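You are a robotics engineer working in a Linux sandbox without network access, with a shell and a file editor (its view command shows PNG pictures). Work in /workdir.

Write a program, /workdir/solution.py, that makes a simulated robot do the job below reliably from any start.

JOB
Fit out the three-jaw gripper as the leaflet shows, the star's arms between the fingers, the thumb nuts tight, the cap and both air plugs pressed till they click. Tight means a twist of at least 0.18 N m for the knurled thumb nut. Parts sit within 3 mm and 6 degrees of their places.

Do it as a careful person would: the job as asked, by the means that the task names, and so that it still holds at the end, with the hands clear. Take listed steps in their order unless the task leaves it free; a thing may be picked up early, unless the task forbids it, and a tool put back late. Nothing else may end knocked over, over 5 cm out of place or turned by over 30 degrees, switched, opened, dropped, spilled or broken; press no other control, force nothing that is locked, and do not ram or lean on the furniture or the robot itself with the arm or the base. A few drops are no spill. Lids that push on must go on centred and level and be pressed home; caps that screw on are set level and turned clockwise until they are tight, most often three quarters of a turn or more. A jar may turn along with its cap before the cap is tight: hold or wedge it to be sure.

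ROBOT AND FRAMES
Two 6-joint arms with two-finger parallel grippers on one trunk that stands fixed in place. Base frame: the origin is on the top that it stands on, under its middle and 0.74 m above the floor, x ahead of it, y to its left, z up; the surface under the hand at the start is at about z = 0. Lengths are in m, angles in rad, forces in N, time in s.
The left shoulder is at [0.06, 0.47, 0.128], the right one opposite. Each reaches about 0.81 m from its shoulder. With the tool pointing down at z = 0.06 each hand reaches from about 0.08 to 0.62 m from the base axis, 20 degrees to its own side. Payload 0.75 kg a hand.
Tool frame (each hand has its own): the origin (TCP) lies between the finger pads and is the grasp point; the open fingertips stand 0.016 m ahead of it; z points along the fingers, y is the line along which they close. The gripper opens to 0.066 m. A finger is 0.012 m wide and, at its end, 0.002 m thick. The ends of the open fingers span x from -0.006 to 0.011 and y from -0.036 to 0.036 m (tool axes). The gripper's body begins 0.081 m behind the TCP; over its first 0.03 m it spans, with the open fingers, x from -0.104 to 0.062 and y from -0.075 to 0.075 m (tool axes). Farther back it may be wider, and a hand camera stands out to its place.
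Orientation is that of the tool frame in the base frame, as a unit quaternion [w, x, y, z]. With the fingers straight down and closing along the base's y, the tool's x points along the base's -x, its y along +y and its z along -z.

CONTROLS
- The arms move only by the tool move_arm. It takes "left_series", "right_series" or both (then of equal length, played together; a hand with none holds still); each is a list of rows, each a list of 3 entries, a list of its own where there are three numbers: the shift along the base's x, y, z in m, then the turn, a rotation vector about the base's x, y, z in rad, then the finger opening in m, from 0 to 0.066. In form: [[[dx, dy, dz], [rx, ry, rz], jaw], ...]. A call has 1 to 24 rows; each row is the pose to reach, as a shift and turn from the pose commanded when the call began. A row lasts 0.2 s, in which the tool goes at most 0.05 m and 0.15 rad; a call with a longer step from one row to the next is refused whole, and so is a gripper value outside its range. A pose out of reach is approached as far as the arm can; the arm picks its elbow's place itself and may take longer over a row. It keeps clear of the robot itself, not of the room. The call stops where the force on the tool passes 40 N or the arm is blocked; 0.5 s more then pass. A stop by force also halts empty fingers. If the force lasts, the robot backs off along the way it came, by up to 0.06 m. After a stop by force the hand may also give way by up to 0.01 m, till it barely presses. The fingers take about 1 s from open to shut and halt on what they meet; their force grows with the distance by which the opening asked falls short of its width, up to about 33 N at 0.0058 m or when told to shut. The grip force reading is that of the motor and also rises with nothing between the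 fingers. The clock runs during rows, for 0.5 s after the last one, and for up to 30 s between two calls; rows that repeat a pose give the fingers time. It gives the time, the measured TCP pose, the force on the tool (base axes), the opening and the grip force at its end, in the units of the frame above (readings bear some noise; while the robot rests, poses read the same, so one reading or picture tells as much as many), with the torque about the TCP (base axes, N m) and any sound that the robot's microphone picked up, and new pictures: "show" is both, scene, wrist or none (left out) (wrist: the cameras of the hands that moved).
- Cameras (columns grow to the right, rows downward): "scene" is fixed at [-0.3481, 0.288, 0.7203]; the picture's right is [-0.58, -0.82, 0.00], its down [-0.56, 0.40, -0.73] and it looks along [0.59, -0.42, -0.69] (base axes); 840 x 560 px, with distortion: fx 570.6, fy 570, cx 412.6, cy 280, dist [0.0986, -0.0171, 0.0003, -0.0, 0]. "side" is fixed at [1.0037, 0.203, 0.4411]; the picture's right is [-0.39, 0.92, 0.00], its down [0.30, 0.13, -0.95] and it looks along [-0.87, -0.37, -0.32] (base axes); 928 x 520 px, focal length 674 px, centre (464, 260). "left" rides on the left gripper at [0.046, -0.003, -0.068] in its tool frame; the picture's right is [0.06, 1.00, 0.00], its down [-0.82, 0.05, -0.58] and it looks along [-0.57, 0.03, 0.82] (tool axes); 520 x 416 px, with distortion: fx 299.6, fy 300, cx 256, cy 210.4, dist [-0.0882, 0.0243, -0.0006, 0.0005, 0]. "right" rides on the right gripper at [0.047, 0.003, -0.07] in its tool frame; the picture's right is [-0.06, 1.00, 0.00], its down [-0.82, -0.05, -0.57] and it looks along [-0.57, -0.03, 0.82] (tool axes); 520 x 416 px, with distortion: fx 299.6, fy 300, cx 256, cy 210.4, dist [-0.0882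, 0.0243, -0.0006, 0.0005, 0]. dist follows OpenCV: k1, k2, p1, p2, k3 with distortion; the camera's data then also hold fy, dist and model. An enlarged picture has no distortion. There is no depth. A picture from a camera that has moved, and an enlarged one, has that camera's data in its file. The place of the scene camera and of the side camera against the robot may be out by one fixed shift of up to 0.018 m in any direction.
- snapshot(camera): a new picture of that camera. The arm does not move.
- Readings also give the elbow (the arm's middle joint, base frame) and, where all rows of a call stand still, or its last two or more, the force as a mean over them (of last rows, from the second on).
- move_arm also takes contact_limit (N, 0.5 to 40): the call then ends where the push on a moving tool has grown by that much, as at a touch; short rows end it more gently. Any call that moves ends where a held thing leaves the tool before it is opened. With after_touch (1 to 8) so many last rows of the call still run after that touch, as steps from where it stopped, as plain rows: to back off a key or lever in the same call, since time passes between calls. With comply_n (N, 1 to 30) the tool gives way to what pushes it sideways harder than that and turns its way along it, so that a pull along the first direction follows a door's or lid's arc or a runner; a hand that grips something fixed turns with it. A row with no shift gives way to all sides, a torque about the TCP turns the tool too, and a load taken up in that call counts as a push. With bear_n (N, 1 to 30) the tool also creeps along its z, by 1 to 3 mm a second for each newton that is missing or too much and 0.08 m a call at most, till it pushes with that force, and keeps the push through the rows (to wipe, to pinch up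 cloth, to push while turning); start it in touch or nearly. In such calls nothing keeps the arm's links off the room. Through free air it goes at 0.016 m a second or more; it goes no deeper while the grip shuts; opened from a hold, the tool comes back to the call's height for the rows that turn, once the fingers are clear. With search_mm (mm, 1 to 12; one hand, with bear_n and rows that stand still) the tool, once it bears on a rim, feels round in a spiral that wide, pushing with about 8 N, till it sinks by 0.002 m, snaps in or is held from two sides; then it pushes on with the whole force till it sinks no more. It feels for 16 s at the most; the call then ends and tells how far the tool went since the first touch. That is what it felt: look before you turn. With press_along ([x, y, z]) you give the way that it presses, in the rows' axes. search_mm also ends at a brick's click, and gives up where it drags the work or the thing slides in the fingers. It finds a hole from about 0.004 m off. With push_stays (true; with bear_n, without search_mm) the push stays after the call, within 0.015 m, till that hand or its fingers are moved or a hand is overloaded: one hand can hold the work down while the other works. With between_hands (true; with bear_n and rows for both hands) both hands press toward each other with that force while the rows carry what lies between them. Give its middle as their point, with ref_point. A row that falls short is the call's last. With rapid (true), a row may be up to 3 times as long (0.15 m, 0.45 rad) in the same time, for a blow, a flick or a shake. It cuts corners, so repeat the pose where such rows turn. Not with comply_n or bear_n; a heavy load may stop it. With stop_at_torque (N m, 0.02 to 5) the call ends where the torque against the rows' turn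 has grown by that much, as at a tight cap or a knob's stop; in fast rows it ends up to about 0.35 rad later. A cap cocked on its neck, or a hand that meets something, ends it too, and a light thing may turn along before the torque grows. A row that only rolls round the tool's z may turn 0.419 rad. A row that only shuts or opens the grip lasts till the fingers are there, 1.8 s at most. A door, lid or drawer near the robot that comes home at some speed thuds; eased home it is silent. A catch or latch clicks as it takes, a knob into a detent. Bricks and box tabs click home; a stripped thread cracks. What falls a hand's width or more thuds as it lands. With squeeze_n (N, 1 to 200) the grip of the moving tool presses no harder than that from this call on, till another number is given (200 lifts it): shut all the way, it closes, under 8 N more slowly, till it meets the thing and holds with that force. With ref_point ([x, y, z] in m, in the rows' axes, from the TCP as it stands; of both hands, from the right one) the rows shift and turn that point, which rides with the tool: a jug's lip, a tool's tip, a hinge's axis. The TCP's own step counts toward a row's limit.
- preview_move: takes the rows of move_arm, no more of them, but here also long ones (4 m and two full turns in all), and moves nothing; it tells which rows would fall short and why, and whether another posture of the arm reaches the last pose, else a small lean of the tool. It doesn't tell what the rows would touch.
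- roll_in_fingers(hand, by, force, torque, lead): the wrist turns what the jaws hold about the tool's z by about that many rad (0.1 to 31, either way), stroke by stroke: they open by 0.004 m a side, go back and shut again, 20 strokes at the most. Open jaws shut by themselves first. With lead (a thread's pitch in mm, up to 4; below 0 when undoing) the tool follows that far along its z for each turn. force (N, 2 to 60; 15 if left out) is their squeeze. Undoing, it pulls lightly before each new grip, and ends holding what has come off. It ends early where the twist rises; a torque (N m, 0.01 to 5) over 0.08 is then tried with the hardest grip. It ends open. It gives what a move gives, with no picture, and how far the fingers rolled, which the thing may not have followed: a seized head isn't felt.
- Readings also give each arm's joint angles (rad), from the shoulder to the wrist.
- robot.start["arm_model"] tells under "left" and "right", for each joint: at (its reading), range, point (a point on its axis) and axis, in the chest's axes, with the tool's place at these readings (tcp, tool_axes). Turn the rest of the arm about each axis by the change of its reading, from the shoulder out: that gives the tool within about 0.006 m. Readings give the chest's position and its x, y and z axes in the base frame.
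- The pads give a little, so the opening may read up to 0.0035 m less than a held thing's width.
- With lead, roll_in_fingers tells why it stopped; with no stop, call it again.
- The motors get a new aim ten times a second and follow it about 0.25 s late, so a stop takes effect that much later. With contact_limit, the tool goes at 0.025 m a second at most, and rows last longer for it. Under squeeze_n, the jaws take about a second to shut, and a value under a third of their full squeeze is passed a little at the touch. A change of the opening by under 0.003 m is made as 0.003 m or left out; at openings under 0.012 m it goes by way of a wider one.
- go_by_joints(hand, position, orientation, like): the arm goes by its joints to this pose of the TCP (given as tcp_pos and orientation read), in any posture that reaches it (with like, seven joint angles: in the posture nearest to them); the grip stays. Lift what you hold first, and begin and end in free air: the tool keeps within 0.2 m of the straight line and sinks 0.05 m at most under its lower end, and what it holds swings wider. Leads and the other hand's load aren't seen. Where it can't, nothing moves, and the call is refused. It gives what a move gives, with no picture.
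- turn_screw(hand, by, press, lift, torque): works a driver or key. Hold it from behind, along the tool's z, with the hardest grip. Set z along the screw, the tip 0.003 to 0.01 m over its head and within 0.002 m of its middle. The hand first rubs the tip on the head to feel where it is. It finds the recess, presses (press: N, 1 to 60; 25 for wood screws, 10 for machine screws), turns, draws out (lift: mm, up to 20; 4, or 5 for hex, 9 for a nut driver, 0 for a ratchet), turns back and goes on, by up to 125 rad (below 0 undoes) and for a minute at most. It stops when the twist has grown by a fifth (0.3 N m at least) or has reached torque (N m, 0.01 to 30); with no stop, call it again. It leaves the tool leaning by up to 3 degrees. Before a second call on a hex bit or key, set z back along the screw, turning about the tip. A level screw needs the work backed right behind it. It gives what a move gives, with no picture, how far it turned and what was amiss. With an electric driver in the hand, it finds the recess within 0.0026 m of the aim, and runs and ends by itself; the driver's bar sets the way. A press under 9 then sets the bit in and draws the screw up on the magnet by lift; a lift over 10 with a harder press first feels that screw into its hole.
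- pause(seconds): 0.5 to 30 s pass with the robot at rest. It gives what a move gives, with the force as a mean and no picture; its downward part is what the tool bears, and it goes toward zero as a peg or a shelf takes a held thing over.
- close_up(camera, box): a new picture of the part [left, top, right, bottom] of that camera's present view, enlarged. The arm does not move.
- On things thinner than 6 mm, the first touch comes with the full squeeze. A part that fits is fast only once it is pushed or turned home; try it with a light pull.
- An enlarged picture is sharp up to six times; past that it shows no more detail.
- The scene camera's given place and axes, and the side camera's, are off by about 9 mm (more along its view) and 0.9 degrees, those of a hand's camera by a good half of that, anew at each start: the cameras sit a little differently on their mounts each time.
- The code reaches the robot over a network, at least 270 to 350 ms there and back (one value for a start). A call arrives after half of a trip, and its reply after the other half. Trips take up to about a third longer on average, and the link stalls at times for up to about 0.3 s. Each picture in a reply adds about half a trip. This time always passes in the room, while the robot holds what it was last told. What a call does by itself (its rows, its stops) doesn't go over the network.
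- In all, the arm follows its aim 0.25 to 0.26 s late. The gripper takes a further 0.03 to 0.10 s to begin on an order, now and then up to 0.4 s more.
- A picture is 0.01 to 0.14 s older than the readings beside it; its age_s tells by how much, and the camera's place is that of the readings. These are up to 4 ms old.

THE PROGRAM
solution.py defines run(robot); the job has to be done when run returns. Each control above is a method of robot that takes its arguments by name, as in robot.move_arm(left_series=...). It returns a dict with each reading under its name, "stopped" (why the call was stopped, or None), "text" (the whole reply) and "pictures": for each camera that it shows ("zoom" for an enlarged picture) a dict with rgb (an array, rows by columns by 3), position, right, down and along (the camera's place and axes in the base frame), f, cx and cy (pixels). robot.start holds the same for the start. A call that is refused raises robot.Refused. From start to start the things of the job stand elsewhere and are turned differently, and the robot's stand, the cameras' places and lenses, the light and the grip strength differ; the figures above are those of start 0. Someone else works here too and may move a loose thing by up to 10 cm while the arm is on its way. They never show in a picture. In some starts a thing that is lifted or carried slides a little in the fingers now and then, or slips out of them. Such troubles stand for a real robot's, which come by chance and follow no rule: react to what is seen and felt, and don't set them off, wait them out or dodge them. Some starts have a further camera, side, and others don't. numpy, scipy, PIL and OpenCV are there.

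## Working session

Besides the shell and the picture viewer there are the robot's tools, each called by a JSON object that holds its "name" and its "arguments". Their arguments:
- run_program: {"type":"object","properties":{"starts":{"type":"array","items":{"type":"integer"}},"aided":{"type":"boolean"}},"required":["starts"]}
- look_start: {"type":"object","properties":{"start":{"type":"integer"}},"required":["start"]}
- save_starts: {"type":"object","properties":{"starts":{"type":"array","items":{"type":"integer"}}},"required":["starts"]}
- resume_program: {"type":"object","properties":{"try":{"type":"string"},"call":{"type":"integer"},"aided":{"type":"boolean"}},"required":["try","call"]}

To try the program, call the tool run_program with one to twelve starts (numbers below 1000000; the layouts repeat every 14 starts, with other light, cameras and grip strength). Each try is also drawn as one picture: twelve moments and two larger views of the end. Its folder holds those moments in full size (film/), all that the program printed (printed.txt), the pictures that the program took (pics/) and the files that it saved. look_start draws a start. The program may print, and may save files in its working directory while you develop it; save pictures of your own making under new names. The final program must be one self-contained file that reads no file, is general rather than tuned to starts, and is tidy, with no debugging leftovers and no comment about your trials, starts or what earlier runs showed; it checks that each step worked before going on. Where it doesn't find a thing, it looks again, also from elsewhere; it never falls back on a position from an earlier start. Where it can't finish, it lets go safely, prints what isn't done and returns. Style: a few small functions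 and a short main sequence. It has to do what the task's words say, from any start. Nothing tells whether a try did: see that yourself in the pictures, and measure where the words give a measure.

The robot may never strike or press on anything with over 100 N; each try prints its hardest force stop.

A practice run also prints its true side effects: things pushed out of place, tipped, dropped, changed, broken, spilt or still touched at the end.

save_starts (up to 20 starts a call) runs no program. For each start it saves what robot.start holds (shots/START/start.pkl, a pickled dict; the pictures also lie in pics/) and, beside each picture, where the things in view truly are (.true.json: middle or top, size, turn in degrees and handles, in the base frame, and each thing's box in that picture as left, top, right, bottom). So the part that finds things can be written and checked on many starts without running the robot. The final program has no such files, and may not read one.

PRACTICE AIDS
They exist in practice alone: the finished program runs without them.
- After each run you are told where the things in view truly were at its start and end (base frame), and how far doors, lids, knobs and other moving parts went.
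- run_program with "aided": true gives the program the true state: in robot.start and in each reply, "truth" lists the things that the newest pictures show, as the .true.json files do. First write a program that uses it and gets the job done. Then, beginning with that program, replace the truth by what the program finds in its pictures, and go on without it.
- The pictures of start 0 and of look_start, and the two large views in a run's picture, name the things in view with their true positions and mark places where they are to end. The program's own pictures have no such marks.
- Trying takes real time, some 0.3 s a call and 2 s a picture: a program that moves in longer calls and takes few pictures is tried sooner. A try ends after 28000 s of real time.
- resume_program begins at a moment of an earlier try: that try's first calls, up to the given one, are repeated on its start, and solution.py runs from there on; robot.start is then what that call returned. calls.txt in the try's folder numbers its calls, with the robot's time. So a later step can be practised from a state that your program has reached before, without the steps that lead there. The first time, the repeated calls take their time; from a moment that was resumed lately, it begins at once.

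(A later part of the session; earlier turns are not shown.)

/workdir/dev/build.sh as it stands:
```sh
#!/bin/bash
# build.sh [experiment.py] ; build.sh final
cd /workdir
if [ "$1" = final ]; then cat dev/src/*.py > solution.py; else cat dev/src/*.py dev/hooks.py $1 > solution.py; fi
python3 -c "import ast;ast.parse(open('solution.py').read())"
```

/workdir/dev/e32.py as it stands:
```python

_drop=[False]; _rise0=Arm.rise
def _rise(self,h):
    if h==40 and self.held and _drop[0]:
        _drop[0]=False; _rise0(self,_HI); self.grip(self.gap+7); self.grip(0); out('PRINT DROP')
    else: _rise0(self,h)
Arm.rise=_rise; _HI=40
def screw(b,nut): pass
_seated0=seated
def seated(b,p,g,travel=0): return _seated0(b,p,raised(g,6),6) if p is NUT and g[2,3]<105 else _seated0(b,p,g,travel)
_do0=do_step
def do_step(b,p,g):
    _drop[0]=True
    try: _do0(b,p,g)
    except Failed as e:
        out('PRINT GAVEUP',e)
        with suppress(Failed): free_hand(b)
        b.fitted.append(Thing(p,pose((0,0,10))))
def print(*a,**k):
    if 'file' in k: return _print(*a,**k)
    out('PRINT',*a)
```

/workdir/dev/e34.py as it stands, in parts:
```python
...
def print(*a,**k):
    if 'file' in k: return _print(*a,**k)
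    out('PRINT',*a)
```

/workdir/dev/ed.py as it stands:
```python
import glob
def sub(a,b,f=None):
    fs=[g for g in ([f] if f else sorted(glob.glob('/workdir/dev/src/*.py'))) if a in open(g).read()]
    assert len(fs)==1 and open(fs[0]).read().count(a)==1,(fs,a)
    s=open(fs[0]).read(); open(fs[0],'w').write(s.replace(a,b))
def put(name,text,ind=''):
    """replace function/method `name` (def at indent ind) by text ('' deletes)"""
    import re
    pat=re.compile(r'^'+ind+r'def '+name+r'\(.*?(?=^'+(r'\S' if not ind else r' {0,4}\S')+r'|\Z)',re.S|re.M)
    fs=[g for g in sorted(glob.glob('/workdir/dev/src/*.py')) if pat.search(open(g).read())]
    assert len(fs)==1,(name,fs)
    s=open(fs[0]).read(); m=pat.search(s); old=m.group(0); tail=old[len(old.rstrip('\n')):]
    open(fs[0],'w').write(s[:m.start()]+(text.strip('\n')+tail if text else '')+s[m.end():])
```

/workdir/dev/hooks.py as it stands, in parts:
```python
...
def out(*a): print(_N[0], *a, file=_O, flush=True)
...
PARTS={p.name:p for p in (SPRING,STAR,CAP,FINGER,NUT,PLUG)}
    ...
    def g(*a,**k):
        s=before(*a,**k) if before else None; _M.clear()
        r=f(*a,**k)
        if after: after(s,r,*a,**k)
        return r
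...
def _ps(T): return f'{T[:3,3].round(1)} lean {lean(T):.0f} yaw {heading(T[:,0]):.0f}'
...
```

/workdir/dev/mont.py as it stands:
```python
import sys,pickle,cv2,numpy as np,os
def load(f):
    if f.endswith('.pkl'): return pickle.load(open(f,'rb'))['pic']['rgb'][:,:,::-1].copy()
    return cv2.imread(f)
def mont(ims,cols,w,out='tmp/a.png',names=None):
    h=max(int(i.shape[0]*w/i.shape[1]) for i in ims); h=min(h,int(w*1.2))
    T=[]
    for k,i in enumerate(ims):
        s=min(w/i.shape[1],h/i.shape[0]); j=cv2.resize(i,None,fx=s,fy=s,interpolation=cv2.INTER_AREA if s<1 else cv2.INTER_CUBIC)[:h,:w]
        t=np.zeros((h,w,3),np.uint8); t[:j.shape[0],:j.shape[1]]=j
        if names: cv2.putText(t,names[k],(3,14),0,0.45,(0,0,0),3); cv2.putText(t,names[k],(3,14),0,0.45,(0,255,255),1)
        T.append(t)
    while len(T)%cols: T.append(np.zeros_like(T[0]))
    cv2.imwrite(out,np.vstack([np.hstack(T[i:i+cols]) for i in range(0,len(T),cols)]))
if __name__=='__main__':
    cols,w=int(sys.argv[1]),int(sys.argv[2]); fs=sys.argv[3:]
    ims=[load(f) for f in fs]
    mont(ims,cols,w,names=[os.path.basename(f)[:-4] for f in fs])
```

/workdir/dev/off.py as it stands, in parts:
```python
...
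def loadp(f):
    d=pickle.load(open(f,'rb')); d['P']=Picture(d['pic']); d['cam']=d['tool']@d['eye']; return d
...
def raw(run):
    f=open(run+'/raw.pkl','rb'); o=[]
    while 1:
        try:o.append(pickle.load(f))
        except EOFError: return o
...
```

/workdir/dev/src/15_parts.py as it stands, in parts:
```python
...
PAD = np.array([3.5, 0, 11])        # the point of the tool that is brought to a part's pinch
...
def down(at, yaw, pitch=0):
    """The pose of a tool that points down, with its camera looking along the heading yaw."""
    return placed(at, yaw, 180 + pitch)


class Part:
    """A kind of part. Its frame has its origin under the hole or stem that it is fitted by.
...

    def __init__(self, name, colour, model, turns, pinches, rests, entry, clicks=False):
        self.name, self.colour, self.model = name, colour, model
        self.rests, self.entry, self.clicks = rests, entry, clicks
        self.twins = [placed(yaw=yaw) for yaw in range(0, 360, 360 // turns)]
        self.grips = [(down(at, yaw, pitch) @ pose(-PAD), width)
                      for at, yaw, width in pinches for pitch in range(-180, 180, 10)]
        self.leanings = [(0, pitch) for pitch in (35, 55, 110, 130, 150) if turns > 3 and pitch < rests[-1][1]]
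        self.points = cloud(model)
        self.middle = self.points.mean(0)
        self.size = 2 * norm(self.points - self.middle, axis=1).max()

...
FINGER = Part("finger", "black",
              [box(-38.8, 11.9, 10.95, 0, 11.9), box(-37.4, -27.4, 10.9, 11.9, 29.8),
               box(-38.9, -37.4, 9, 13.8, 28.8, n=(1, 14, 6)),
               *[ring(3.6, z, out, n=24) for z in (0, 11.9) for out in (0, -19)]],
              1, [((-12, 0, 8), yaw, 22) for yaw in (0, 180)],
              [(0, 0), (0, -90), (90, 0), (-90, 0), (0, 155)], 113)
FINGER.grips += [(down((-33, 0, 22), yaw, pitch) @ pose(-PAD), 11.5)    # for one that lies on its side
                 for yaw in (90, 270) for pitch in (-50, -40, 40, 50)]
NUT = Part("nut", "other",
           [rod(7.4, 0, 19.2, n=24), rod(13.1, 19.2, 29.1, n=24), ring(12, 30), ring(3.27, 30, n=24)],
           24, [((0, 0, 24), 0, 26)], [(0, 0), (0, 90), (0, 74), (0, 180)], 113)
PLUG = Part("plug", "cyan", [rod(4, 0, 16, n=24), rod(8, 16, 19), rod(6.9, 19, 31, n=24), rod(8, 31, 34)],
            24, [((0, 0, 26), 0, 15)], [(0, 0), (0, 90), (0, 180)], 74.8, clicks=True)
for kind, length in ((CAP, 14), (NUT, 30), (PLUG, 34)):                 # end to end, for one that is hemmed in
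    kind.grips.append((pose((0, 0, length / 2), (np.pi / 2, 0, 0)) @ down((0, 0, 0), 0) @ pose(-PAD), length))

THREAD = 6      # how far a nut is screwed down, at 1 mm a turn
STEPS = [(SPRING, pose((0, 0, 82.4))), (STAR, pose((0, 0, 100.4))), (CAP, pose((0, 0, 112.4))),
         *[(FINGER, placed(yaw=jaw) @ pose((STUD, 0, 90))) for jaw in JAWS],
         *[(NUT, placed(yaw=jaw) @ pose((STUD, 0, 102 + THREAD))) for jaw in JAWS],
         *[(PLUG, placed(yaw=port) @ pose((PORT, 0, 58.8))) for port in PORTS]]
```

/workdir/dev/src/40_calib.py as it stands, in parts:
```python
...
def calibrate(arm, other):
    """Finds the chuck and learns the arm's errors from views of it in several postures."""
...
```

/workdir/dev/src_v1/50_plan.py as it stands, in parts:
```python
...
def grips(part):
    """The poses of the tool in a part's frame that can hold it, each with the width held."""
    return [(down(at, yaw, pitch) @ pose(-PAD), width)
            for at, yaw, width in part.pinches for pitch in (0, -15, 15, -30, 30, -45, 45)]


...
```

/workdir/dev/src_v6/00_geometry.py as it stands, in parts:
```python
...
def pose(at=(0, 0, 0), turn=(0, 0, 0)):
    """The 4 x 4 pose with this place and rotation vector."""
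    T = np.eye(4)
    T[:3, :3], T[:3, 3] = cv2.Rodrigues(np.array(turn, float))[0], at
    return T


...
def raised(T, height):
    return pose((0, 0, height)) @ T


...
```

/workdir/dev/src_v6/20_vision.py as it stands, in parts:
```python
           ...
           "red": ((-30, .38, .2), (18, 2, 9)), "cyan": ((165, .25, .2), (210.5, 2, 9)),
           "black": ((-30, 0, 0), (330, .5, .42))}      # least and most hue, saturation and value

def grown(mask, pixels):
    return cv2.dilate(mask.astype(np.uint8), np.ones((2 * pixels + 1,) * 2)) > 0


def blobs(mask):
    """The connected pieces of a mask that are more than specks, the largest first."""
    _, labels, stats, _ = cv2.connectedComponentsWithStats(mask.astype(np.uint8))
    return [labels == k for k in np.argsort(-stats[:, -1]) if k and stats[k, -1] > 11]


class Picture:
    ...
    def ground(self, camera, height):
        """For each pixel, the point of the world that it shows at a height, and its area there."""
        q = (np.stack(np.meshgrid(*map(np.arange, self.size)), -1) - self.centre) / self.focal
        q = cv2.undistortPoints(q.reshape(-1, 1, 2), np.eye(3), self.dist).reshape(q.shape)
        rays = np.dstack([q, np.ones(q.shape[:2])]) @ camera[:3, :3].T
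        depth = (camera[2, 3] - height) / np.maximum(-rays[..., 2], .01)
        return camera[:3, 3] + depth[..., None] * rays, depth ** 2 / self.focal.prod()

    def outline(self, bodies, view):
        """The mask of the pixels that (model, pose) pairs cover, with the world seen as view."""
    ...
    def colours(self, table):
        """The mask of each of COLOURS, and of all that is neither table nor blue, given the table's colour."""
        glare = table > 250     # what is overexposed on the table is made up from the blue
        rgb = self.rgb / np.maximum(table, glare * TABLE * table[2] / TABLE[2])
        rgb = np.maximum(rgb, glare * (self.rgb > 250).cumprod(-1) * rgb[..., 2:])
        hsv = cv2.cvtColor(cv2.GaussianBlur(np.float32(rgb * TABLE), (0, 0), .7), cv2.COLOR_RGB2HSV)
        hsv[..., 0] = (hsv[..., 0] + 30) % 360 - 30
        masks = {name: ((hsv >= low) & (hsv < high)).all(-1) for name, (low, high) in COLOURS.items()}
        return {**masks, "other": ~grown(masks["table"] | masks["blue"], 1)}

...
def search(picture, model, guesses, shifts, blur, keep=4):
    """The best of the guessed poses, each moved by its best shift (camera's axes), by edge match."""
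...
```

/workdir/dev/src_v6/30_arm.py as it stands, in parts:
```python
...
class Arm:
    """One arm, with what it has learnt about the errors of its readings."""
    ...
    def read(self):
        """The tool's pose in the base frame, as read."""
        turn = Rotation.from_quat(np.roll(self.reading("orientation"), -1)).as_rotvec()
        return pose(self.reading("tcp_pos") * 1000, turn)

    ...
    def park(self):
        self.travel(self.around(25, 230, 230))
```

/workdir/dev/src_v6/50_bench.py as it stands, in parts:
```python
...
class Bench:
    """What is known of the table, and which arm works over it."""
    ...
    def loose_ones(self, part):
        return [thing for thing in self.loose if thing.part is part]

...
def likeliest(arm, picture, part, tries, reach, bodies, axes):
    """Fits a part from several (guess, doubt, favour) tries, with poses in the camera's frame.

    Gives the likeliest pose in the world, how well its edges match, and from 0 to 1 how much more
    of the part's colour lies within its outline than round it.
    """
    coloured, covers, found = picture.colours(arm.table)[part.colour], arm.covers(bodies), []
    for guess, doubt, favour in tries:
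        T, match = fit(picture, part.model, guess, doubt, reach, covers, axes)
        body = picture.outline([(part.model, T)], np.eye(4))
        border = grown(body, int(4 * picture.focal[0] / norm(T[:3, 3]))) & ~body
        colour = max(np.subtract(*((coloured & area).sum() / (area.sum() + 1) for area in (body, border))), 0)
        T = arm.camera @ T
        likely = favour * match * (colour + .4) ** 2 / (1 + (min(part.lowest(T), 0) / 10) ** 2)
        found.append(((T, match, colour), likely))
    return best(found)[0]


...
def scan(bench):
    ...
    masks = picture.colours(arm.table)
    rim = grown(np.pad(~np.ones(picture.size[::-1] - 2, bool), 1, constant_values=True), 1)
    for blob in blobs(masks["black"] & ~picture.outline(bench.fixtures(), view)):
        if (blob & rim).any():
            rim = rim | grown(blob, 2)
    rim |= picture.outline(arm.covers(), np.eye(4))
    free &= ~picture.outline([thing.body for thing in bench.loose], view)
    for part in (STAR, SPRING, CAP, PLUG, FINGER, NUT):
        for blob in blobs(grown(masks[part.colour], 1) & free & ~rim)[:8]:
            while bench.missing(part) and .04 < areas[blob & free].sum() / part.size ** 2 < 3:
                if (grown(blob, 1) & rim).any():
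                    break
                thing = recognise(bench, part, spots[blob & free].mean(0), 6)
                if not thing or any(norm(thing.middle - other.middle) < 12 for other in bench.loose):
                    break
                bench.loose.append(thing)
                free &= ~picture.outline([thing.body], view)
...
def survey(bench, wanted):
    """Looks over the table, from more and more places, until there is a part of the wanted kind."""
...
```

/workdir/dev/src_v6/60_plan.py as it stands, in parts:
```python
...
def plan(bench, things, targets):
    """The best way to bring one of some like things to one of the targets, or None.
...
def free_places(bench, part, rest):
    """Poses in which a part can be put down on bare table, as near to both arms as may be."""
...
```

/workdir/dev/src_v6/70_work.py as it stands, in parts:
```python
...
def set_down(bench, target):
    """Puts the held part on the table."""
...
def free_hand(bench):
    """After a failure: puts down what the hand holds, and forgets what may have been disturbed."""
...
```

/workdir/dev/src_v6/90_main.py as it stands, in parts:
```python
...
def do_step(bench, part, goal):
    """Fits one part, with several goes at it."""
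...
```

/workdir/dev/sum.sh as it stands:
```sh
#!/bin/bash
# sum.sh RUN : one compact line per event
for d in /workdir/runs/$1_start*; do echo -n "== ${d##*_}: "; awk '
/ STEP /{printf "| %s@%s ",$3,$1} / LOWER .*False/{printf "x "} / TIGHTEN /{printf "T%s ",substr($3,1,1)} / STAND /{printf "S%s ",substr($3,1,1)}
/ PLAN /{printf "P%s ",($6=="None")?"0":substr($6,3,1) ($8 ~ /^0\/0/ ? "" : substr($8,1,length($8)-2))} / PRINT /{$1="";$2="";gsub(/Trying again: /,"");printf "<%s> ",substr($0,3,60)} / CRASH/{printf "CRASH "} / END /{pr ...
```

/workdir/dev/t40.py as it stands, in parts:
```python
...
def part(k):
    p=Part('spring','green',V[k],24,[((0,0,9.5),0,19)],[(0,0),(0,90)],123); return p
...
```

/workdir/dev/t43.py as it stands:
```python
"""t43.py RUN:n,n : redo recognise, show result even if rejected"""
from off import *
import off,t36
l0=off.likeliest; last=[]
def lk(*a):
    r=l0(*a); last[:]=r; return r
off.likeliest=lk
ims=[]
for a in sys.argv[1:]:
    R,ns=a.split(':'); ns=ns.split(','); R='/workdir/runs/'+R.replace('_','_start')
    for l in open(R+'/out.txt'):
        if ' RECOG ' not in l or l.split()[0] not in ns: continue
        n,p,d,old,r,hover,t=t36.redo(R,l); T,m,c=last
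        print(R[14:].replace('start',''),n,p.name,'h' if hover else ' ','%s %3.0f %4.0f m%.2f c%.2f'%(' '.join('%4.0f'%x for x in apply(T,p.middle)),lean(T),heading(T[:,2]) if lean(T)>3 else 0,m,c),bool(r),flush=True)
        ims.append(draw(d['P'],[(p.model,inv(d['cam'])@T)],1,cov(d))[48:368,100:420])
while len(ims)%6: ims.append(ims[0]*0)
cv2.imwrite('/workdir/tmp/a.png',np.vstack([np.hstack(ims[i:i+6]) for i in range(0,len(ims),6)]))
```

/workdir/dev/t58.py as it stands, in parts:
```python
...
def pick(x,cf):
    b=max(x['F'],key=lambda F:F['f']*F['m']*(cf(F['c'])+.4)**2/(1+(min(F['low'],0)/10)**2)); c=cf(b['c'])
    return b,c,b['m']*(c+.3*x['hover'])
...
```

```bash
cd /workdir && cp -r dev/src dev/src_v7 && cat > dev/p_tmp.py <<'EOF'
from ed import *
sub('''           "black": ((-30, 0, 0), (330, .5, .42))}      # least and most hue, saturation and value''',
'''           "black": ((-30, 0, 0), (330, .5, .42)), "steel": ((-30, 0, 0), (330, .3, 9)),
           "gleam": ((-30, 0, .5), (330, .1, 9))}       # least and most hue, saturation and value''')
sub('''        return {**masks, "other": ~grown(masks["table"] | masks["blue"], 1)}''',
'''        other = ~grown(masks["table"] | masks["blue"], 1)
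        return {**masks, "other": other, "steel": masks["steel"] & other, "gleam": grown(masks["gleam"], 6)}''')
sub('''    def __init__(self, name, colour, model, turns, pinches, rests, entry, clicks=False):
        self.name, self.colour, self.model = name, colour, model''',
'''    def __init__(self, name, colours, model, turns, pinches, rests, entry, clicks=False):
        self.name, self.colours, self.model = name, colours.split(), model''')
sub('''NUT = Part("nut", "other",''','''NUT = Part("nut", "steel gleam",''')
sub('''    coloured, covers, found = picture.colours(arm.table)[part.colour], arm.covers(bodies), []
''','''    masks, hand = picture.colours(arm.table), picture.outline(arm.covers(), np.eye(4))
    masks, covers, found = [masks[name] & ~hand for name in part.colours], arm.covers(bodies), []
''')
sub('''        colour = max(np.subtract(*((coloured & area).sum() / (area.sum() + 1) for area in (body, border))), 0)
''','''        colour = max(0, *(share(mask, body) - share(mask, border) for mask in masks))
''')
sub('''def blobs(mask):''','''def share(mask, area):
    return (mask & area).sum() / (area.sum() + 1)


def blobs(mask):''')
sub('''grown(masks[part.colour], 1)''','''grown(masks[part.colours[0]], 1)''')
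EOF
cd dev && python3 p_tmp.py && python3 t43.py 026_64:601,645,650 && ls ../runs | sed 's/_.*//' | sort | uniq -c | tail -12
```

```text
026_64 601 nut     36   96   16 111   65 m0.50 c0.73 True
026_64 645 nut     36   98   16 108   66 m0.34 c0.72 True
026_64 650 nut     36   98   13 110   66 m0.44 c0.65 True
     12 014
      4 015
      6 016
     12 017
      1 019
      4 020
      8 021
     12 022
      3 023
      1 024
      6 025
     12 026
```

```bash
cd /workdir/dev && (timeout 570 python3 t36.py 026_54 026_55 026_56 026_57 026_58 026_59 > ../tmp/o1.txt 2>&1 & timeout 570 python3 t36.py 026_60 026_61 026_62 026_63 026_64 026_65 > ../tmp/o2.txt 2>&1; wait); cat ../tmp/o1.txt ../tmp/o2.txt
```

```text
026_start54 22 2.5s 
026_start55 27 2.5s 
026_start56 28 2.5s 
026_start57 27 2.3s 
026_start58 25 2.3s 
026_start59 30 2.3s 
026_start60 22 2.5s 
026_start61 29 2.4s 
026_start62 29 2.4s 
026_start63 26 2.3s 
026_start64 82 2.6s 
  601 nut None > (([28., 78., 25.]), 111)
  645 nut None > (([28., 80., 24.]), 108)
026_start65 31 2.2s 
```

```bash
cd /workdir/dev && cat > t59.py <<'EOF'
"""nut blobs in wide pictures: other vs steel"""
from off import *
import re,t36
lo=[]
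for R in sorted(glob.glob('/workdir/runs/026_*')+glob.glob('/workdir/runs/022_*')+glob.glob('/workdir/runs/021_*')):
    L=open(R+'/out.txt').read().split('\n')
    snaps=[n for n,s,c,k,r in raw(R) if c=='snapshot']
    for l in L:
        if ' RECOG nut' not in l or 'None' in l or 'array' in l: continue
        n=int(l.split()[0]); at=np.array(re.search(r'\[([^]]*)\]',l)[1].split(),float)
        d=loadp(f'{R}/p{max(s for s in snaps if s<n):04d}.pkl'); table=loadp(f'{R}/p{n:04d}.pkl')['table']; P=d['P']
        spots,areas=P.ground(d['cam'],18); M=P.colours(table); o=[]
        for k in ('other','steel'):
            bl=[b for b in blobs(grown(M[k],1)&(norm(spots-at,axis=2)<40))]
            o.append((areas[bl[0]].sum()/NUT.size**2, norm(spots[bl[0]].mean(0)-at)) if bl else (0,99))
        lo.append((o[1][0],o[1][1],o[0][0],o[0][1],R[14:],n))
lo.sort(); print(len(lo))
for x in lo[:10]+sorted(lo,key=lambda x:-x[1])[:6]: print('%.2f %.0f | %.2f %.0f %s %d'%x)
EOF
timeout 500 python3 t59.py
```

```text
119
0.06 1 | 0.06 1 021_start34 65
0.07 0 | 0.07 0 026_start65 63
0.07 0 | 0.07 0 021_start28 1025
0.08 1 | 0.08 1 026_start65 619
0.08 0 | 0.08 0 026_start65 57
0.11 1 | 0.11 1 021_start29 855
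0.16 1 | 0.16 1 021_start28 735
0.20 0 | 0.20 0 021_start38 677
0.21 0 | 0.21 0 021_start28 660
0.23 0 | 0.23 0 021_start34 44
0.32 29 | 0.32 29 021_start29 822
0.28 28 | 0.76 13 021_start38 1157
0.38 25 | 0.38 25 022_start52 43
0.27 16 | 0.27 16 022_start43 62
0.63 16 | 0.63 16 021_start38 66
0.31 15 | 0.31 15 026_start56 42
```

```bash
cd /workdir && dev/build.sh dev/e32.py
```

```text
(no output)
```

{"name": "run_program", "arguments": {"starts": [38,39,64,66]}}

```text
start 38: the program ran to its end; ended at 2870 s after 1550 calls; force stops 0; side effects: none; picture: runs/027_start38/film.png
truly, at the start (base frame, m): green spring middle [-0.003, 0.105, 0.009], turned -102.0 degrees; pusher star middle [0.014, -0.301, 0.006], turned -24.0 degrees; gripper finger middle [0.21, -0.186, 0.015], turned -155.0 degrees; gripper finger middle [0.158, -0.276, 0.015], turned -180.0 degrees; gripper finger middle [0.247, -0.359, 0.015], turned -132.0 degrees; red cap middle [0.204, 0.129, 0.019], turned -176.0 degrees; knurled thumb nut middle [0.152, 0.071, 0.027], turned -176.0 degrees; knurled thumb nut middle [0.13, 0.131, 0.027], turned 160.0 degrees; knurled thumb nut middle [0.145, 0.18, 0.027], turned -176.0 degrees; blue air plug middle [0.067, 0.132, 0.027], turned 171.0 degrees; blue air plug middle [0.074, 0.181, 0.027], turned 171.0 degrees; parts board middle [0.176, 0.127, 0.01], turned 94.0 degrees; plug holder middle [0.07, 0.157, 0.013], turned 81.0 degrees
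truly, at the end (base frame, m): green spring middle [0.022, 0.058, 0.01], turned -133.0 degrees; pusher star middle [0.131, -0.068, 0.089], turned -30.0 degrees; gripper finger middle [0.163, -0.108, 0.106], turned -60.0 degrees; gripper finger middle [0.079, -0.06, 0.106], turned -180.0 degrees; gripper finger middle [0.163, -0.012, 0.106], turned 60.0 degrees; red cap middle [0.135, -0.06, 0.121], turned -136.0 degrees; knurled thumb nut middle [0.169, 0.0, 0.124], turned 162.0 degrees; knurled thumb nut middle [0.066, -0.06, 0.124], turned 151.0 degrees; knurled thumb nut middle [0.169, -0.12, 0.124], turned -162.0 degrees; blue air plug middle [0.211, -0.08, 0.076], turned -144.0 degrees; blue air plug middle [0.211, -0.04, 0.077], turned -13.0 degrees; parts board middle [0.175, 0.132, 0.01], turned 94.0 degrees; plug holder middle [0.071, 0.158, 0.013], turned 81.0 degrees

start 39: the program ran to its end; ended at 1725 s after 845 calls; force stops 0; side effects: none; picture: runs/027_start39/film.png
truly, at the start (base frame, m): green spring middle [0.219, 0.246, 0.021], turned -16.0 degrees; pusher star middle [0.026, -0.221, 0.006], turned 108.0 degrees; gripper finger middle [0.251, -0.156, 0.015], turned 161.0 degrees; gripper finger middle [0.297, -0.221, 0.015], turned -152.0 degrees; gripper finger middle [0.213, -0.302, 0.015], turned -179.0 degrees; red cap middle [0.21, 0.196, 0.019], turned -170.0 degrees; knurled thumb nut middle [0.165, 0.132, 0.027], turned -170.0 degrees; knurled thumb nut middle [0.155, 0.186, 0.027], turned -170.0 degrees; knurled thumb nut middle [0.145, 0.24, 0.027], turned -170.0 degrees; blue air plug middle [0.005, 0.163, 0.027], turned -178.0 degrees; blue air plug middle [0.004, 0.213, 0.027], turned -178.0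 degrees; parts board middle [0.183, 0.191, 0.01], turned 100.0 degrees; plug holder middle [0.004, 0.188, 0.013], turned 92.0 degrees
truly, at the end (base frame, m): green spring middle [0.135, -0.01, 0.092], turned -56.0 degrees; pusher star middle [0.144, -0.008, 0.107], turned 100.0 degrees; gripper finger middle [0.163, -0.058, 0.106], turned -60.0 degrees; gripper finger middle [0.163, 0.038, 0.106], turned 60.0 degrees; gripper finger middle [0.08, -0.01, 0.106], turned 179.0 degrees; red cap middle [0.135, -0.01, 0.121], turned -177.0 degrees; knurled thumb nut middle [0.169, -0.07, 0.124], turned -150.0 degrees; knurled thumb nut middle [0.169, 0.05, 0.124], turned 165.0 degrees; knurled thumb nut middle [0.066, -0.01, 0.124], turned -135.0 degrees; blue air plug middle [0.211, -0.03, 0.076], turned -87.0 degrees; blue air plug middle [0.211, 0.01, 0.076], turned 23.0 degrees; parts board middle [0.181, 0.191, 0.01], turned 100.0 degrees; plug holder middle [0.004, 0.188, 0.013], turned 92.0 degrees

start 64: the program ran to its end; ended at 2329 s after 1187 calls; force stops 0; side effects: none; picture: runs/027_start64/film.png
truly, at the start (base frame, m): green spring middle [0.061, -0.117, 0.009], turned 140.0 degrees; pusher star middle [0.032, -0.212, 0.006], turned 126.0 degrees; gripper finger middle [0.252, -0.138, 0.015], turned -35.0 degrees; gripper finger middle [0.233, -0.238, 0.015], turned -144.0 degrees; gripper finger middle [0.183, -0.336, 0.015], turned -129.0 degrees; red cap middle [0.296, 0.163, 0.019], turned 159.0 degrees; knurled thumb nut middle [0.224, 0.131, 0.027], turned 159.0 degrees; knurled thumb nut middle [0.244, 0.183, 0.027], turned 159.0 degrees; knurled thumb nut middle [0.263, 0.234, 0.027], turned 159.0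 degrees; blue air plug middle [0.085, 0.126, 0.027], turned 151.0 degrees; blue air plug middle [0.109, 0.17, 0.027], turned 151.0 degrees; parts board middle [0.27, 0.173, 0.01], turned 69.0 degrees; plug holder middle [0.097, 0.148, 0.013], turned 61.0 degrees
truly, at the end (base frame, m): green spring middle [0.136, -0.01, 0.092], turned -164.0 degrees; pusher star middle [0.144, -0.01, 0.107], turned 91.0 degrees; gripper finger middle [0.285, -0.097, 0.008], turned -101.0 degrees; gripper finger middle [0.163, 0.038, 0.106], turned 60.0 degrees; gripper finger middle [0.079, -0.01, 0.106], turned -180.0 degrees; red cap middle [0.135, -0.01, 0.121], turned 121.0 degrees; knurled thumb nut middle [0.169, 0.05, 0.124], turned 136.0 degrees; knurled thumb nut middle [0.169, -0.07, 0.124], turned 30.0 degrees; knurled thumb nut middle [0.066, -0.01, 0.124], turned -150.0 degrees; blue air plug middle [0.211, -0.03, 0.076], turned -163.0 degrees; blue air plug middle [0.211, 0.01, 0.076], turned -132.0 degrees; parts board middle [0.269, 0.175, 0.01], turned 70.0 degrees; plug holder middle [0.097, 0.145, 0.013], turned 60.0 degrees

start 66: the program ran to its end; ended at 2059 s after 963 calls; force stops 0; side effects: none; picture: runs/027_start66/film.png
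truly, at the start (base frame, m): green spring middle [-0.003, 0.105, 0.009], turned -102.0 degrees; pusher star middle [0.014, -0.301, 0.006], turned -24.0 degrees; gripper finger middle [0.21, -0.186, 0.015], turned -155.0 degrees; gripper finger middle [0.158, -0.276, 0.015], turned -180.0 degrees; gripper finger middle [0.247, -0.359, 0.015], turned -132.0 degrees; red cap middle [0.204, 0.129, 0.019], turned -176.0 degrees; knurled thumb nut middle [0.152, 0.071, 0.027], turned -176.0 degrees; knurled thumb nut middle [0.13, 0.131, 0.027], turned 160.0 degrees; knurled thumb nut middle [0.145, 0.18, 0.027], turned -176.0 degrees; blue air plug middle [0.067, 0.132, 0.027], turned 171.0 degrees; blue air plug middle [0.074, 0.181, 0.027], turned 171.0 degrees; parts board middle [0.176, 0.127, 0.01], turned 94.0 degrees; plug holder middle [0.07, 0.157, 0.013], turned 81.0 degrees
truly, at the end (base frame, m): green spring middle [0.135, -0.059, 0.092], turned -125.0 degrees; pusher star middle [0.131, -0.067, 0.107], turned -29.0 degrees; gripper finger middle [0.163, -0.012, 0.106], turned 60.0 degrees; gripper finger middle [0.079, -0.06, 0.106], turned -180.0 degrees; gripper finger middle [0.163, -0.108, 0.106], turned -60.0 degrees; red cap middle [0.135, -0.06, 0.121], turned -120.0 degrees; knurled thumb nut middle [0.169, 0.0, 0.124], turned 171.0 degrees; knurled thumb nut middle [0.169, -0.12, 0.124], turned 179.0 degrees; knurled thumb nut middle [0.066, -0.06, 0.124], turned 178.0 degrees; blue air plug middle [0.211, -0.08, 0.076], turned -154.0 degrees; blue air plug middle [0.098, 0.17, 0.017], turned 14.0 degrees; parts board middle [0.164, 0.135, 0.01], turned 96.0 degrees; plug holder middle [0.06, 0.159, 0.013], turned 82.0 degrees
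```

```bash
cd /workdir && dev/sum.sh 027 | sed -E 's/<DROP> //g; s/<the [a-z]+ slipped out.> //g' | cut -c1-1800
```

```text
== start38: | spring@36 Pl10/10 P0 P0 P0 <no hand can take the spring.> P0 P0 P0 <no hand can take the spring.> P0 P0 P0 <no hand can take the spring.> P0 P0 P0 <no hand can take the spring.> P0 P0 P0 <no hand can take the spring.> P0 P0 P0 <no hand can take the spring.> P0 P0 P0 <no hand can take the spring.> P0 P0 P0 <no hand can take the spring.> P0 P0 P0 <GAVEUP the spring could not be fitted> | star@760 Pr Pr <the star does not sit well.> Pr3/10 <the fingers met something beside the star.> Pr9/0 <the fingers met something beside the star.> Pr19/10 <the fingers met something beside the star.> Pr10/0 <the fingers met something beside the star.> Pr10/0 <the fingers met something beside the star.> Pl22/30 <the fingers met something beside the star.> | cap@957 Pl Pl | finger@1015 Pr Pr | finger@1076 Pr30/30 Pr | finger@1143 Pr10/10 Pr20/20 | nut@1212 Pl Pl10/10 | nut@1261 Pl10/10 Pl10/10 | nut@1320 Pl20/20 Pl20/20 | plug@1381 Pl10/10 Pl10/10 | plug@1453 P0 P0 Pl10/10 P0 P0 Pl10/10 Pl40/50 END 1550 3782
== start39: | spring@36 Pl Pl | star@142 Pr Pr | cap@202 Pl Pl | finger@258 Pr10/10 Pr10/10 | finger@314 Pr10/10 Pr40/50 | finger@381 Pr Pr | nut@450 Pl Pl | nut@498 Pl10/10 Pl | nut@556 Pr27/50 Pr27/50 | plug@628 Pl10/10 Pl | plug@693 Pl40/50 Pl40/50 <the plug is no longer there.> P0 P0 Pl15/0 P0 P0 Pl P0 P0 Pl10/10 Pl40/50 END 845 2525
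== start64: | spring@35 Pr10/10 P0 P0 Pr10/10 <the fingers met something beside the spring.> Pr40/50 | star@188 Pr Pr | cap@247 Pl Pl | finger@307 Pr Pr10/10 | finger@371 Pr40/40 P0 P0 P0 P0 P0 Pr4/5 P0 P0 P0 P0 P0 Pr5/5 P0 P0 P0 P0 P0 Pr5/5 P0 P0 P0 P0 P0 Pr5/5 P0 P0 P0 P0 P0 Pr5/5 <the right arm stopped in row 7 (right hand): the held thing > Pr | finger@563 P0 P0 P0 P0 P0 Pr15/15 P0 P0 P0 P0 P0 Pr15/15 P0 P0 P0 P0 P0 Pr5/5 P0 P0 P0 P0 P0 Pr5/5 P0 P0 P0 P0 P0 Pr5/5 P0 P0 P0 P0 P0 Pr5/5 P0 P0 P0 P0 P0 Pr5/5 P0 P0 P0 P0 P0 Pr5/5 P0 P0 P0 P0 P0 Pr5/5 P0 P0 P0 P0 P0 Pr5/5 <GAVEUP the finger could not be fitted> | nut@824 Pl Pl | nut@874 Pl Pl | nut@933 Pl34/40 Pl34/40 | plug@997 Pl10/10 Pl10/10 x | plug@1087 Pl Pl x END 1187 3334
== start66: | spring@35 Pl10/10 Pl10/10 | star@147 Pr Pr | cap@209 Pl Pl | finger@277 Pr <the finger is no longer there.> Pr Pr20/20 x | finger@364 Pr10/10 Pr10/10 | finger@428 Pr Pr | nut@500 Pl Pl10/10 | nut@555 Pl10/10 Pl10/10 | nut@620 Pr20/20 Pr20/20 | plug@691 Pl10/10 Pl10/10 | plug@763 P0 P0 Pl40/50 <the fingers met something beside the plug.> P0 P0 Pl40/50 <the fingers met something beside the plug.> P0 P0 Pl50/40 <the fingers met something beside the plug.> P0 P0 Pl50/40 <the plug is no longer there.> P0 P0 Pr50/40 <the fingers met something beside the plug.> P0 P0 Pl50/40 <the plug is no longer there.> P0 P0 Pl40/50 <the plug is no longer there.> P0 P0 Pl40/50 <the plug is no longer there.> P0 P0 Pl40/50 <the plug is no longer there.> P0 P0 Pl50/40 <GAVEUP the plug could not be fitted> END 963 2870
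```

```bash
cd /workdir && awk '$1>=763' runs/027_start66/out.txt | grep -v ' \. ' | grep -v '   ? ' | cut -c1-200 | head -50; cat dev/v.py
```

```text
763 SIGHT plug 0.6 0.84 [ 0.1  0.5 -0.5] [-0.  0.  0.]
763 STEP plug [76. 20. 59.] wall 2195 cpu 199
767 RECOG plug [-32. 231.  18.] [-31.5 228.5  34. ] lean 180 yaw 180 [0.46, 0.45, 0.39, 0.42, 0.47, 0.48, 0.07, 0.41, 0.49, 0.09, 0.36, 0.34, 0.57] 
767 SCAN ['plug']
767 PLAN plug cpu 2 None
767 PLAN plug cpu 2 None
769 PLAN plug cpu 3 ('left', 'tilt 40/50', 'from', '[-31.5 228.5  34. ] lean 180 yaw 165', 'to', '[218.8  81.8   8. ] lean 90 yaw -100')
772 RECOG plug [-33. 229.  12.] [-30.  228.2  35.8] lean 180 yaw 165 [0.52, 0.52, 0.52, 0.54, 0.55, 0.54, 0.16, 0.54, 0.54, 0.21, 0.17, 0.36, 0.28, 0.55, 0.53] (array([ 1.5, -0.3,  1.8]), array([ 0., 
775 PRINT Trying again: the fingers met something beside the plug.
782 trim [0.6] [ 1.  -1.4 -0.4] [-0.1  0.2  0.3]
783 SIGHT plug 0.23 0 [-1.5  1.6  7.6] [ 0.  -5.2  0. ]
787 RECOG plug [-32. 232.  18.] [-31.5 229.1  34.1] lean 180 yaw -180 [0.46, 0.46, 0.47, 0.47, 0.48, 0.49, 0.09, 0.51, 0.53, 0.09, 0.31, 0.4, 0.48] 
787 SCAN ['plug']
787 PLAN plug cpu 2 None
787 PLAN plug cpu 2 None
789 PLAN plug cpu 2 ('left', 'tilt 40/50', 'from', '[-31.5 229.1  34.1] lean 180 yaw -165', 'to', '[218.8  81.8   8. ] lean 90 yaw -100')
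792 RECOG plug [-33. 229.  12.] [-29.  227.9  35.1] lean 180 yaw -165 [0.42, 0.42, 0.46, 0.49, 0.47, 0.48, 0.07, 0.53, 0.54, 0.16, 0.08, 0.16, 0.14, 0.48, 0.54] (array([ 2.5, -1.2,  1. ]), array([0., 
794 PRINT Trying again: the fingers met something beside the plug.
802 trim [0.61] [ 0.8 -1.1 -0.6] [-0.1  0.2  0.2]
803 SIGHT plug 0.23 0 [-1.5  1.5  7.2] [-0.1 -5.1  0. ]
807 RECOG plug [-32. 232.  18.] [-32. 229.  34.] lean 180 yaw -170 [0.25, 0.26, 0.35, 0.31, 0.48, 0.47, 0.1, 0.4, 0.39, 0.06, 0.28, 0.3, 0.34] 
807 SCAN ['plug']
807 PLAN plug cpu 2 None
807 PLAN plug cpu 2 None
809 PLAN plug cpu 2 ('left', 'tilt 50/40', 'from', '[-32. 229.  34.] lean 180 yaw -20', 'to', '[150.1 163.2   8. ] lean 90 yaw -3')
812 RECOG plug [-34. 229.  12.] [-27.9 230.1  36. ] lean 180 yaw -20 [0.12, 0.16, 0.15, 0.16, 0.16, 0.14, 0.42, 0.11, 0.14, 0.42, 0.17, 0.18, 0.08, 0.42, 0.42] (array([4.1, 1.1, 2. ]), array([ 0.,  0.
817 PRINT Trying again: the fingers met something beside the plug.
825 trim [0.6] [ 1.1 -1.5 -0.4] [-0.1  0.1  0.2]
826 SIGHT plug 0.23 0 [-1.6  1.5  7.5] [-0.3 -5.1  0. ]
830 RECOG plug [-39. 231.  18.] [-39.5 229.5  34. ] lean 180 yaw -170 [0.24, 0.23, 0.32, 0.37, 0.45, 0.43, 0.06, 0.36, 0.35, 0.07, 0.47, 0.49, 0.3] 
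830 SCAN ['plug']
830 PLAN plug cpu 2 None
830 PLAN plug cpu 2 None
832 PLAN plug cpu 2 ('left', 'tilt 50/40', 'from', '[-39.5 229.5  34. ] lean 180 yaw 175', 'to', '[151.8 151.6   8. ] lean 90 yaw -43')
836 RECOG plug [-41. 229.  12.] None [0.14, 0.14, 0.13, 0.12, 0.04, 0.01, 0.02, 0.03, 0.01, 0.01, 0.04, 0.04, 0.01, 0.04, 0.05] 
836 PRINT Trying again: the plug is no longer there.
843 trim [0.59] [ 1.2 -1.3 -0.5] [-0.1  0.1  0.2]
844 SIGHT plug 0.23 0 [-1.9  1.5  8.2] [-1.  -5.2 -0. ]
848 RECOG plug [-39. 232.  18.] [-38.8 230.   34. ] lean 180 yaw -180 [0.23, 0.22, 0.32, 0.33, 0.44, 0.43, 0.07, 0.36, 0.39, 0.07, 0.31, 0.47, 0.3] 
848 SCAN ['plug']
848 PLAN plug cpu 2 None
848 PLAN plug cpu 2 None
851 PLAN plug cpu 3 ('right', 'tilt 50/40', 'from', '[-38.8 230.   34. ] lean 180 yaw -90', 'to', '[156.  -30.2   8. ] lean 90 yaw -103')
855 RECOG plug [-41. 230.  12.] [-34.8 227.3  34. ] lean 180 yaw -89 [0.17, 0.18, 0.2, 0.15, 0.49, 0.48, 0.13, 0.5, 0.49, 0.15, 0.11, 0.17, 0.51, 0.49, 0.5] (array([ 4. , -2.8,  0. ]), array([-0. , -0
857 PRINT Trying again: the fingers met something beside the plug.
865 trim [0.65] [-0.1  0.1 -0.5] [ 0.   0.1 -0.1]
866 SIGHT plug 0.22 0 [-1.5 -2.1  8.2] [ 4.2 -5.6 -0.1]
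869 SCAN []
871 SCAN []
873 SCAN []
"""v.py RUN:n,n ... : best fit of these pictures -> tmp/a.png"""
from off import *
ims=[]
for a in sys.argv[1:]:
    R,ns=a.split(':'); R='/workdir/runs/'+R.replace('_','_start'); F=fits(R)
    for n in map(int,ns.split(',')):
        d=loadp(f'{R}/p{n:04d}.pkl'); fs=[f for f in F if f[0]==n and f[1] in list(PARTS)+['chuck']]
        it=[]
        if fs:
            b=max(fs,key=lambda f:f[4]); it=[(PARTS[b[1]].model if b[1] in PARTS else CHUCK,b[3])]
        im=draw(d['P'],it,1,cov(d)); cv2.putText(im,a.split(':')[0]+' %d'%n+(' %s %.2f'%(b[1],b[4]) if fs else ''),(5,20),0,.6,(0,0,255),2); ims.append(im)
while len(ims)%3: ims.append(ims[0]*0)
cv2.imwrite('/workdir/tmp/a.png',np.vstack([np.hstack(ims[i:i+3]) for i in range(0,len(ims),3)]))
```

```bash
cd /workdir/dev && python3 v.py 027_66:767,772,812,830,836,855 && grep -E '^(77[0-9]|79[0-4]|81[0-7]) ' ../runs/027_start66/out.txt | grep ' \. ' | cut -c1-150
```

```text
770    . l 24 t1509 [ -6.4 273.1 302.2] [-28.6  10.4] F [-1.8  4.  -1.8] tz0.06 w-34 gap 31.0  
771    . l 20 t1514 [ 12.6 217.9  57.2] [-35.7   9.4] F [ 1.4 -1.5  3.1] tz-0.03 w-29 gap 31.0  
773    . l 3 t1518 [ -3.3 221.3  33.8] [-35.4   9.6] F [ 2.6 -1.7  3.4] tz-0.05 w-28 gap 31.0  
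774    . l 1 t1519 [ -5.4 221.4  33.1] [-35.6   9.8] F [ 1.8 -2.7  3. ] tz-0.10 w-28 gap 31.0  
775    . l 4 t1521 [-12.5 223.3  27.4] [-35.5   8.8] F [13.6 -4.7 24.5] tz-0.27 w-28 gap 31.7  
776    . l 1 t1522 [-16.4 225.4  28.8] [-35.9   9.9] F [ 0.7 -2.7 -0.3] tz0.10 w-28 gap 31.0  
777    . l 1 t1523 [-16.6 225.8  28.6] [-35.9   9.9] F [ 2.6 -4.7  0.5] tz-0.03 w-28 gap 49.0  
778    . l 8 t1526 [-17.8 225.3  76.6] [-35.9   9.8] F [-0.6  1.  -4.3] tz0.12 w-31 gap 49.0  
779    . l 24 t1531 [  2.2 135.1 218.6] [-18.4  11. ] F [-3.5 12.1 -4.9] tz0.00 w-19 gap 66.0  
790    . l 24 t1562 [  2.2 253.3 302.1] [-30.8  -4.6] F [-3.3  3.6 -2.1] tz-0.07 w-55 gap 31.0  
791    . l 22 t1567 [ 15.5 241.1  57.2] [-35.5  -9.7] F [ 1.5 -1.1  3.3] tz-0.08 w-40 gap 31.0  
793    . l 3 t1572 [ -5.  234.1  34.3] [-35.5  -9.4] F [ 1.6 -1.5  2.5] tz-0.14 w-38 gap 31.0  
794    . l 4 t1573 [-13.  229.4  26.8] [-35.5 -10.6] F [ 9.4  2.9 23.1] tz0.01 w-37 gap 30.2  
810    . l 24 t1618 [ -0.  237.  190.2] [-17.4  14.3] F [ 0.6 -1.1  4. ] tz0.01 w78 gap 31.0  
811    . l 20 t1623 [ 11.7 217.6  51.2] [-41.3  15.8] F [-5.   7.3  2.2] tz-0.10 w156 gap 31.0  
813    . l 2 t1627 [ -1.5 217.1  34.3] [-41.1  14.6] F [ 2.8 -3.1  1.7] tz-0.09 w157 gap 31.0  
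814    . l 1 t1628 [ -3.9 218.4  33.4] [-41.3  14.6] F [ 5.9 -7.4  4.2] tz-0.12 w157 gap 30.7  
815    . l 1 t1629 [ -4.3 218.8  33.4] [-41.5  14.5] F [ 6.6 -8.3  4.6] tz0.04 w157 gap 30.7  
816    . l 1 t1630 [ -4.8 219.9  33.8] [-41.6  14.7] F [  4.7 -10.6   5.6] tz0.10 w157 gap 30.5  
817    . l 4 t1632 [-13.  225.9  33.2] [-41.1  14. ] F [10.9 -9.9 23.6] tz-0.23 w157 gap 31.0  
```

View /workdir/tmp/a.png

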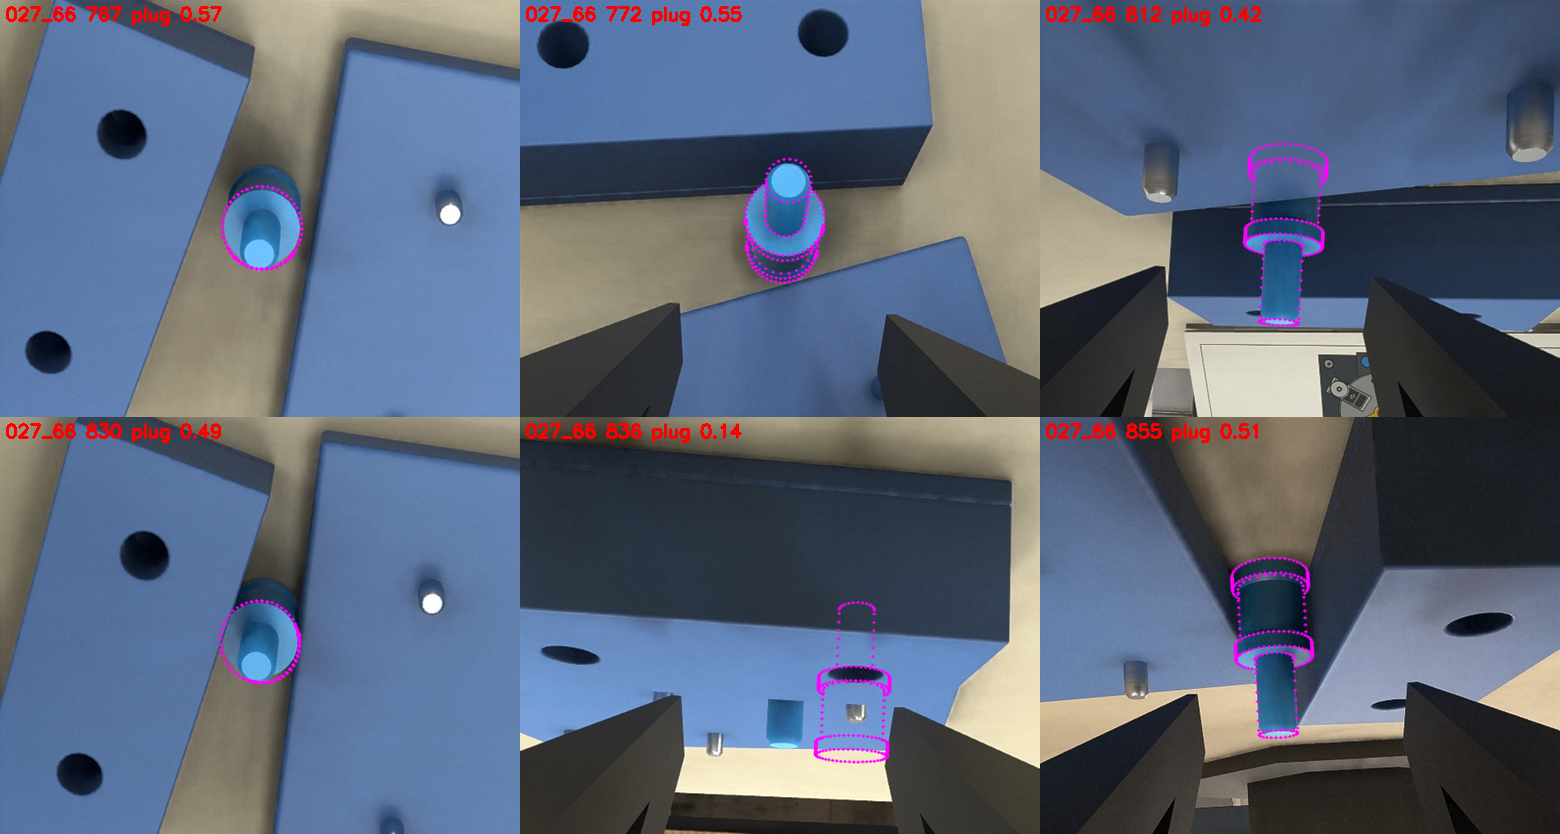

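```bash
cd /workdir && grep -A1 -h ' inspect ' runs/026_start5[4-7]/out.txt >/dev/null; for s in 54 55 58; do grep -B1 ' inspect ' runs/026_start$s/out.txt | grep -o 'gap [0-9.]*' | tr '\n' ' '; echo; done; grep -h -B1 'slipped out' runs/027_start39/out.txt | grep -v slipped | head -3; grep -h -B1 'DROP' runs/027_start*/out.txt | grep -o 'gap [0-9.-]*' | sort | uniq -c; cat dev/e35.py
cat > dev/p_tmp.py <<'EOF'
from ed import *
sub('''[(0, 0), (0, -90), (90, 0), (-90, 0), (0, 155)], 113)''','''[(0, 0), (0, -90), (90, 0), (-90, 0), (0, -110), (0, 155)], 113)''')
sub('''    kind.grips.append((pose((0, 0, length / 2), (np.pi / 2, 0, 0)) @ down((0, 0, 0), 0) @ pose(-PAD), length))
''','''    kind.grips.append((pose((0, 0, length / 2), (np.pi / 2, 0, 0)) @ down((0, 0, 0), 0) @ pose(-PAD), length))
for kind, stem in ((NUT, 14), (PLUG, 8)):                               # by the stem, for one that stands on its head
    kind.grips += [(down((0, 0, 6), 0, pitch) @ pose(-PAD), stem) for pitch in (-150, -130, 130, 150)]
''')
EOF
cd dev && python3 p_tmp.py
```

```text
gap 17.9 gap 17.6 gap 12.9 gap 12.9 gap 16.8 gap 16.8 gap 21.6 gap 21.6 gap 21.6 gap 21.6 gap 21.6 gap 21.6 gap 24.9 gap 24.9 gap 24.9 gap 24.9 gap 24.9 gap 24.9 gap 14.3 gap 14.3 gap 14.0 gap 14.0 
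gap 18.0 gap 18.0 gap 12.9 gap 12.9 gap 17.0 gap 17.0 gap 21.6 gap 21.6 gap 21.6 gap 21.6 gap 21.6 gap 21.6 gap 24.5 gap 24.5 gap 24.5 gap 24.5 gap 25.0 gap 25.0 gap 14.3 gap 14.3 gap 14.3 gap 14.3 gap 14.3 
gap 17.7 gap 17.7 gap 12.9 gap 12.9 gap 16.7 gap 16.7 gap 21.6 gap 21.6 gap 21.6 gap 21.6 gap 21.6 gap 21.6 gap 24.8 gap 24.8 gap 24.8 gap 24.8 gap 24.5 gap 24.5 gap 14.3 gap 14.3 gap 14.3 gap 14.3 
73 PRINT DROP
--
156 PRINT DROP
     43 gap 0.0
STEPS[:]=STEPS[-2:]
_press0=Arm.press
def _press(self,most):
    if most<35 and START%2 and START!=48: out('PRINT skip in-grip press'); return
    _press0(self,most); out('PRINT press',most,self.clicked,self.reading('contact_force'))
Arm.press=_press
```

```bash
cd /workdir && cat > dev/e36.py <<'EOF'
STEPS_ALL=list(STEPS)
def screw(b,nut): pass
_seated0=seated
def seated(b,p,g,travel=0): return _seated0(b,p,raised(g,6),6) if p is NUT and g[2,3]<105 else _seated0(b,p,g,travel)
def shift_to(b,things,rest):
    part=things[0].part
    for _ in range(4):
        way=plan(b,things,free_places(b,part,rest))
        if not way: out('PRINT no way to',rest); return things
        if pick(b,*way[:-1]): set_down(b,way[-1]); return [b.loose[-1]]
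        things=[b.loose[-1]]
def experiment(robot):
    left, right = Arm(robot, "left"), Arm(robot, "right")
    right.park(); calibrate(left, None); left.park(); calibrate(right, left); b=Bench((left,right)); _B[0]=b
    survey(b,PLUG)
    for part,rests,k in ((FINGER,[(0,-90),(0,-175)],3),(NUT,[(0,90),(0,180)],6),(PLUG,[(0,90),(0,180)],9)):
        try:
            things=b.loose_ones(part)
            for rest in rests: things=shift_to(b,things,rest)
            out('PRINT turned',_ps(things[0].pose))
            keep=[t for t in b.loose_ones(part) if t is not things[0]]
            for t in keep: t.part=Part('x','red',part.model,1,[],[(0,0)],0)
            PARTS['x']=None
            do_step(b,*STEPS[k])
            for t in keep: t.part=part
        except Failed as e:
            out('PRINT GAVEUP',e); free_hand(b)
    b.arm.park()
EOF
dev/build.sh dev/e36.py
```

```text
(no output)
```

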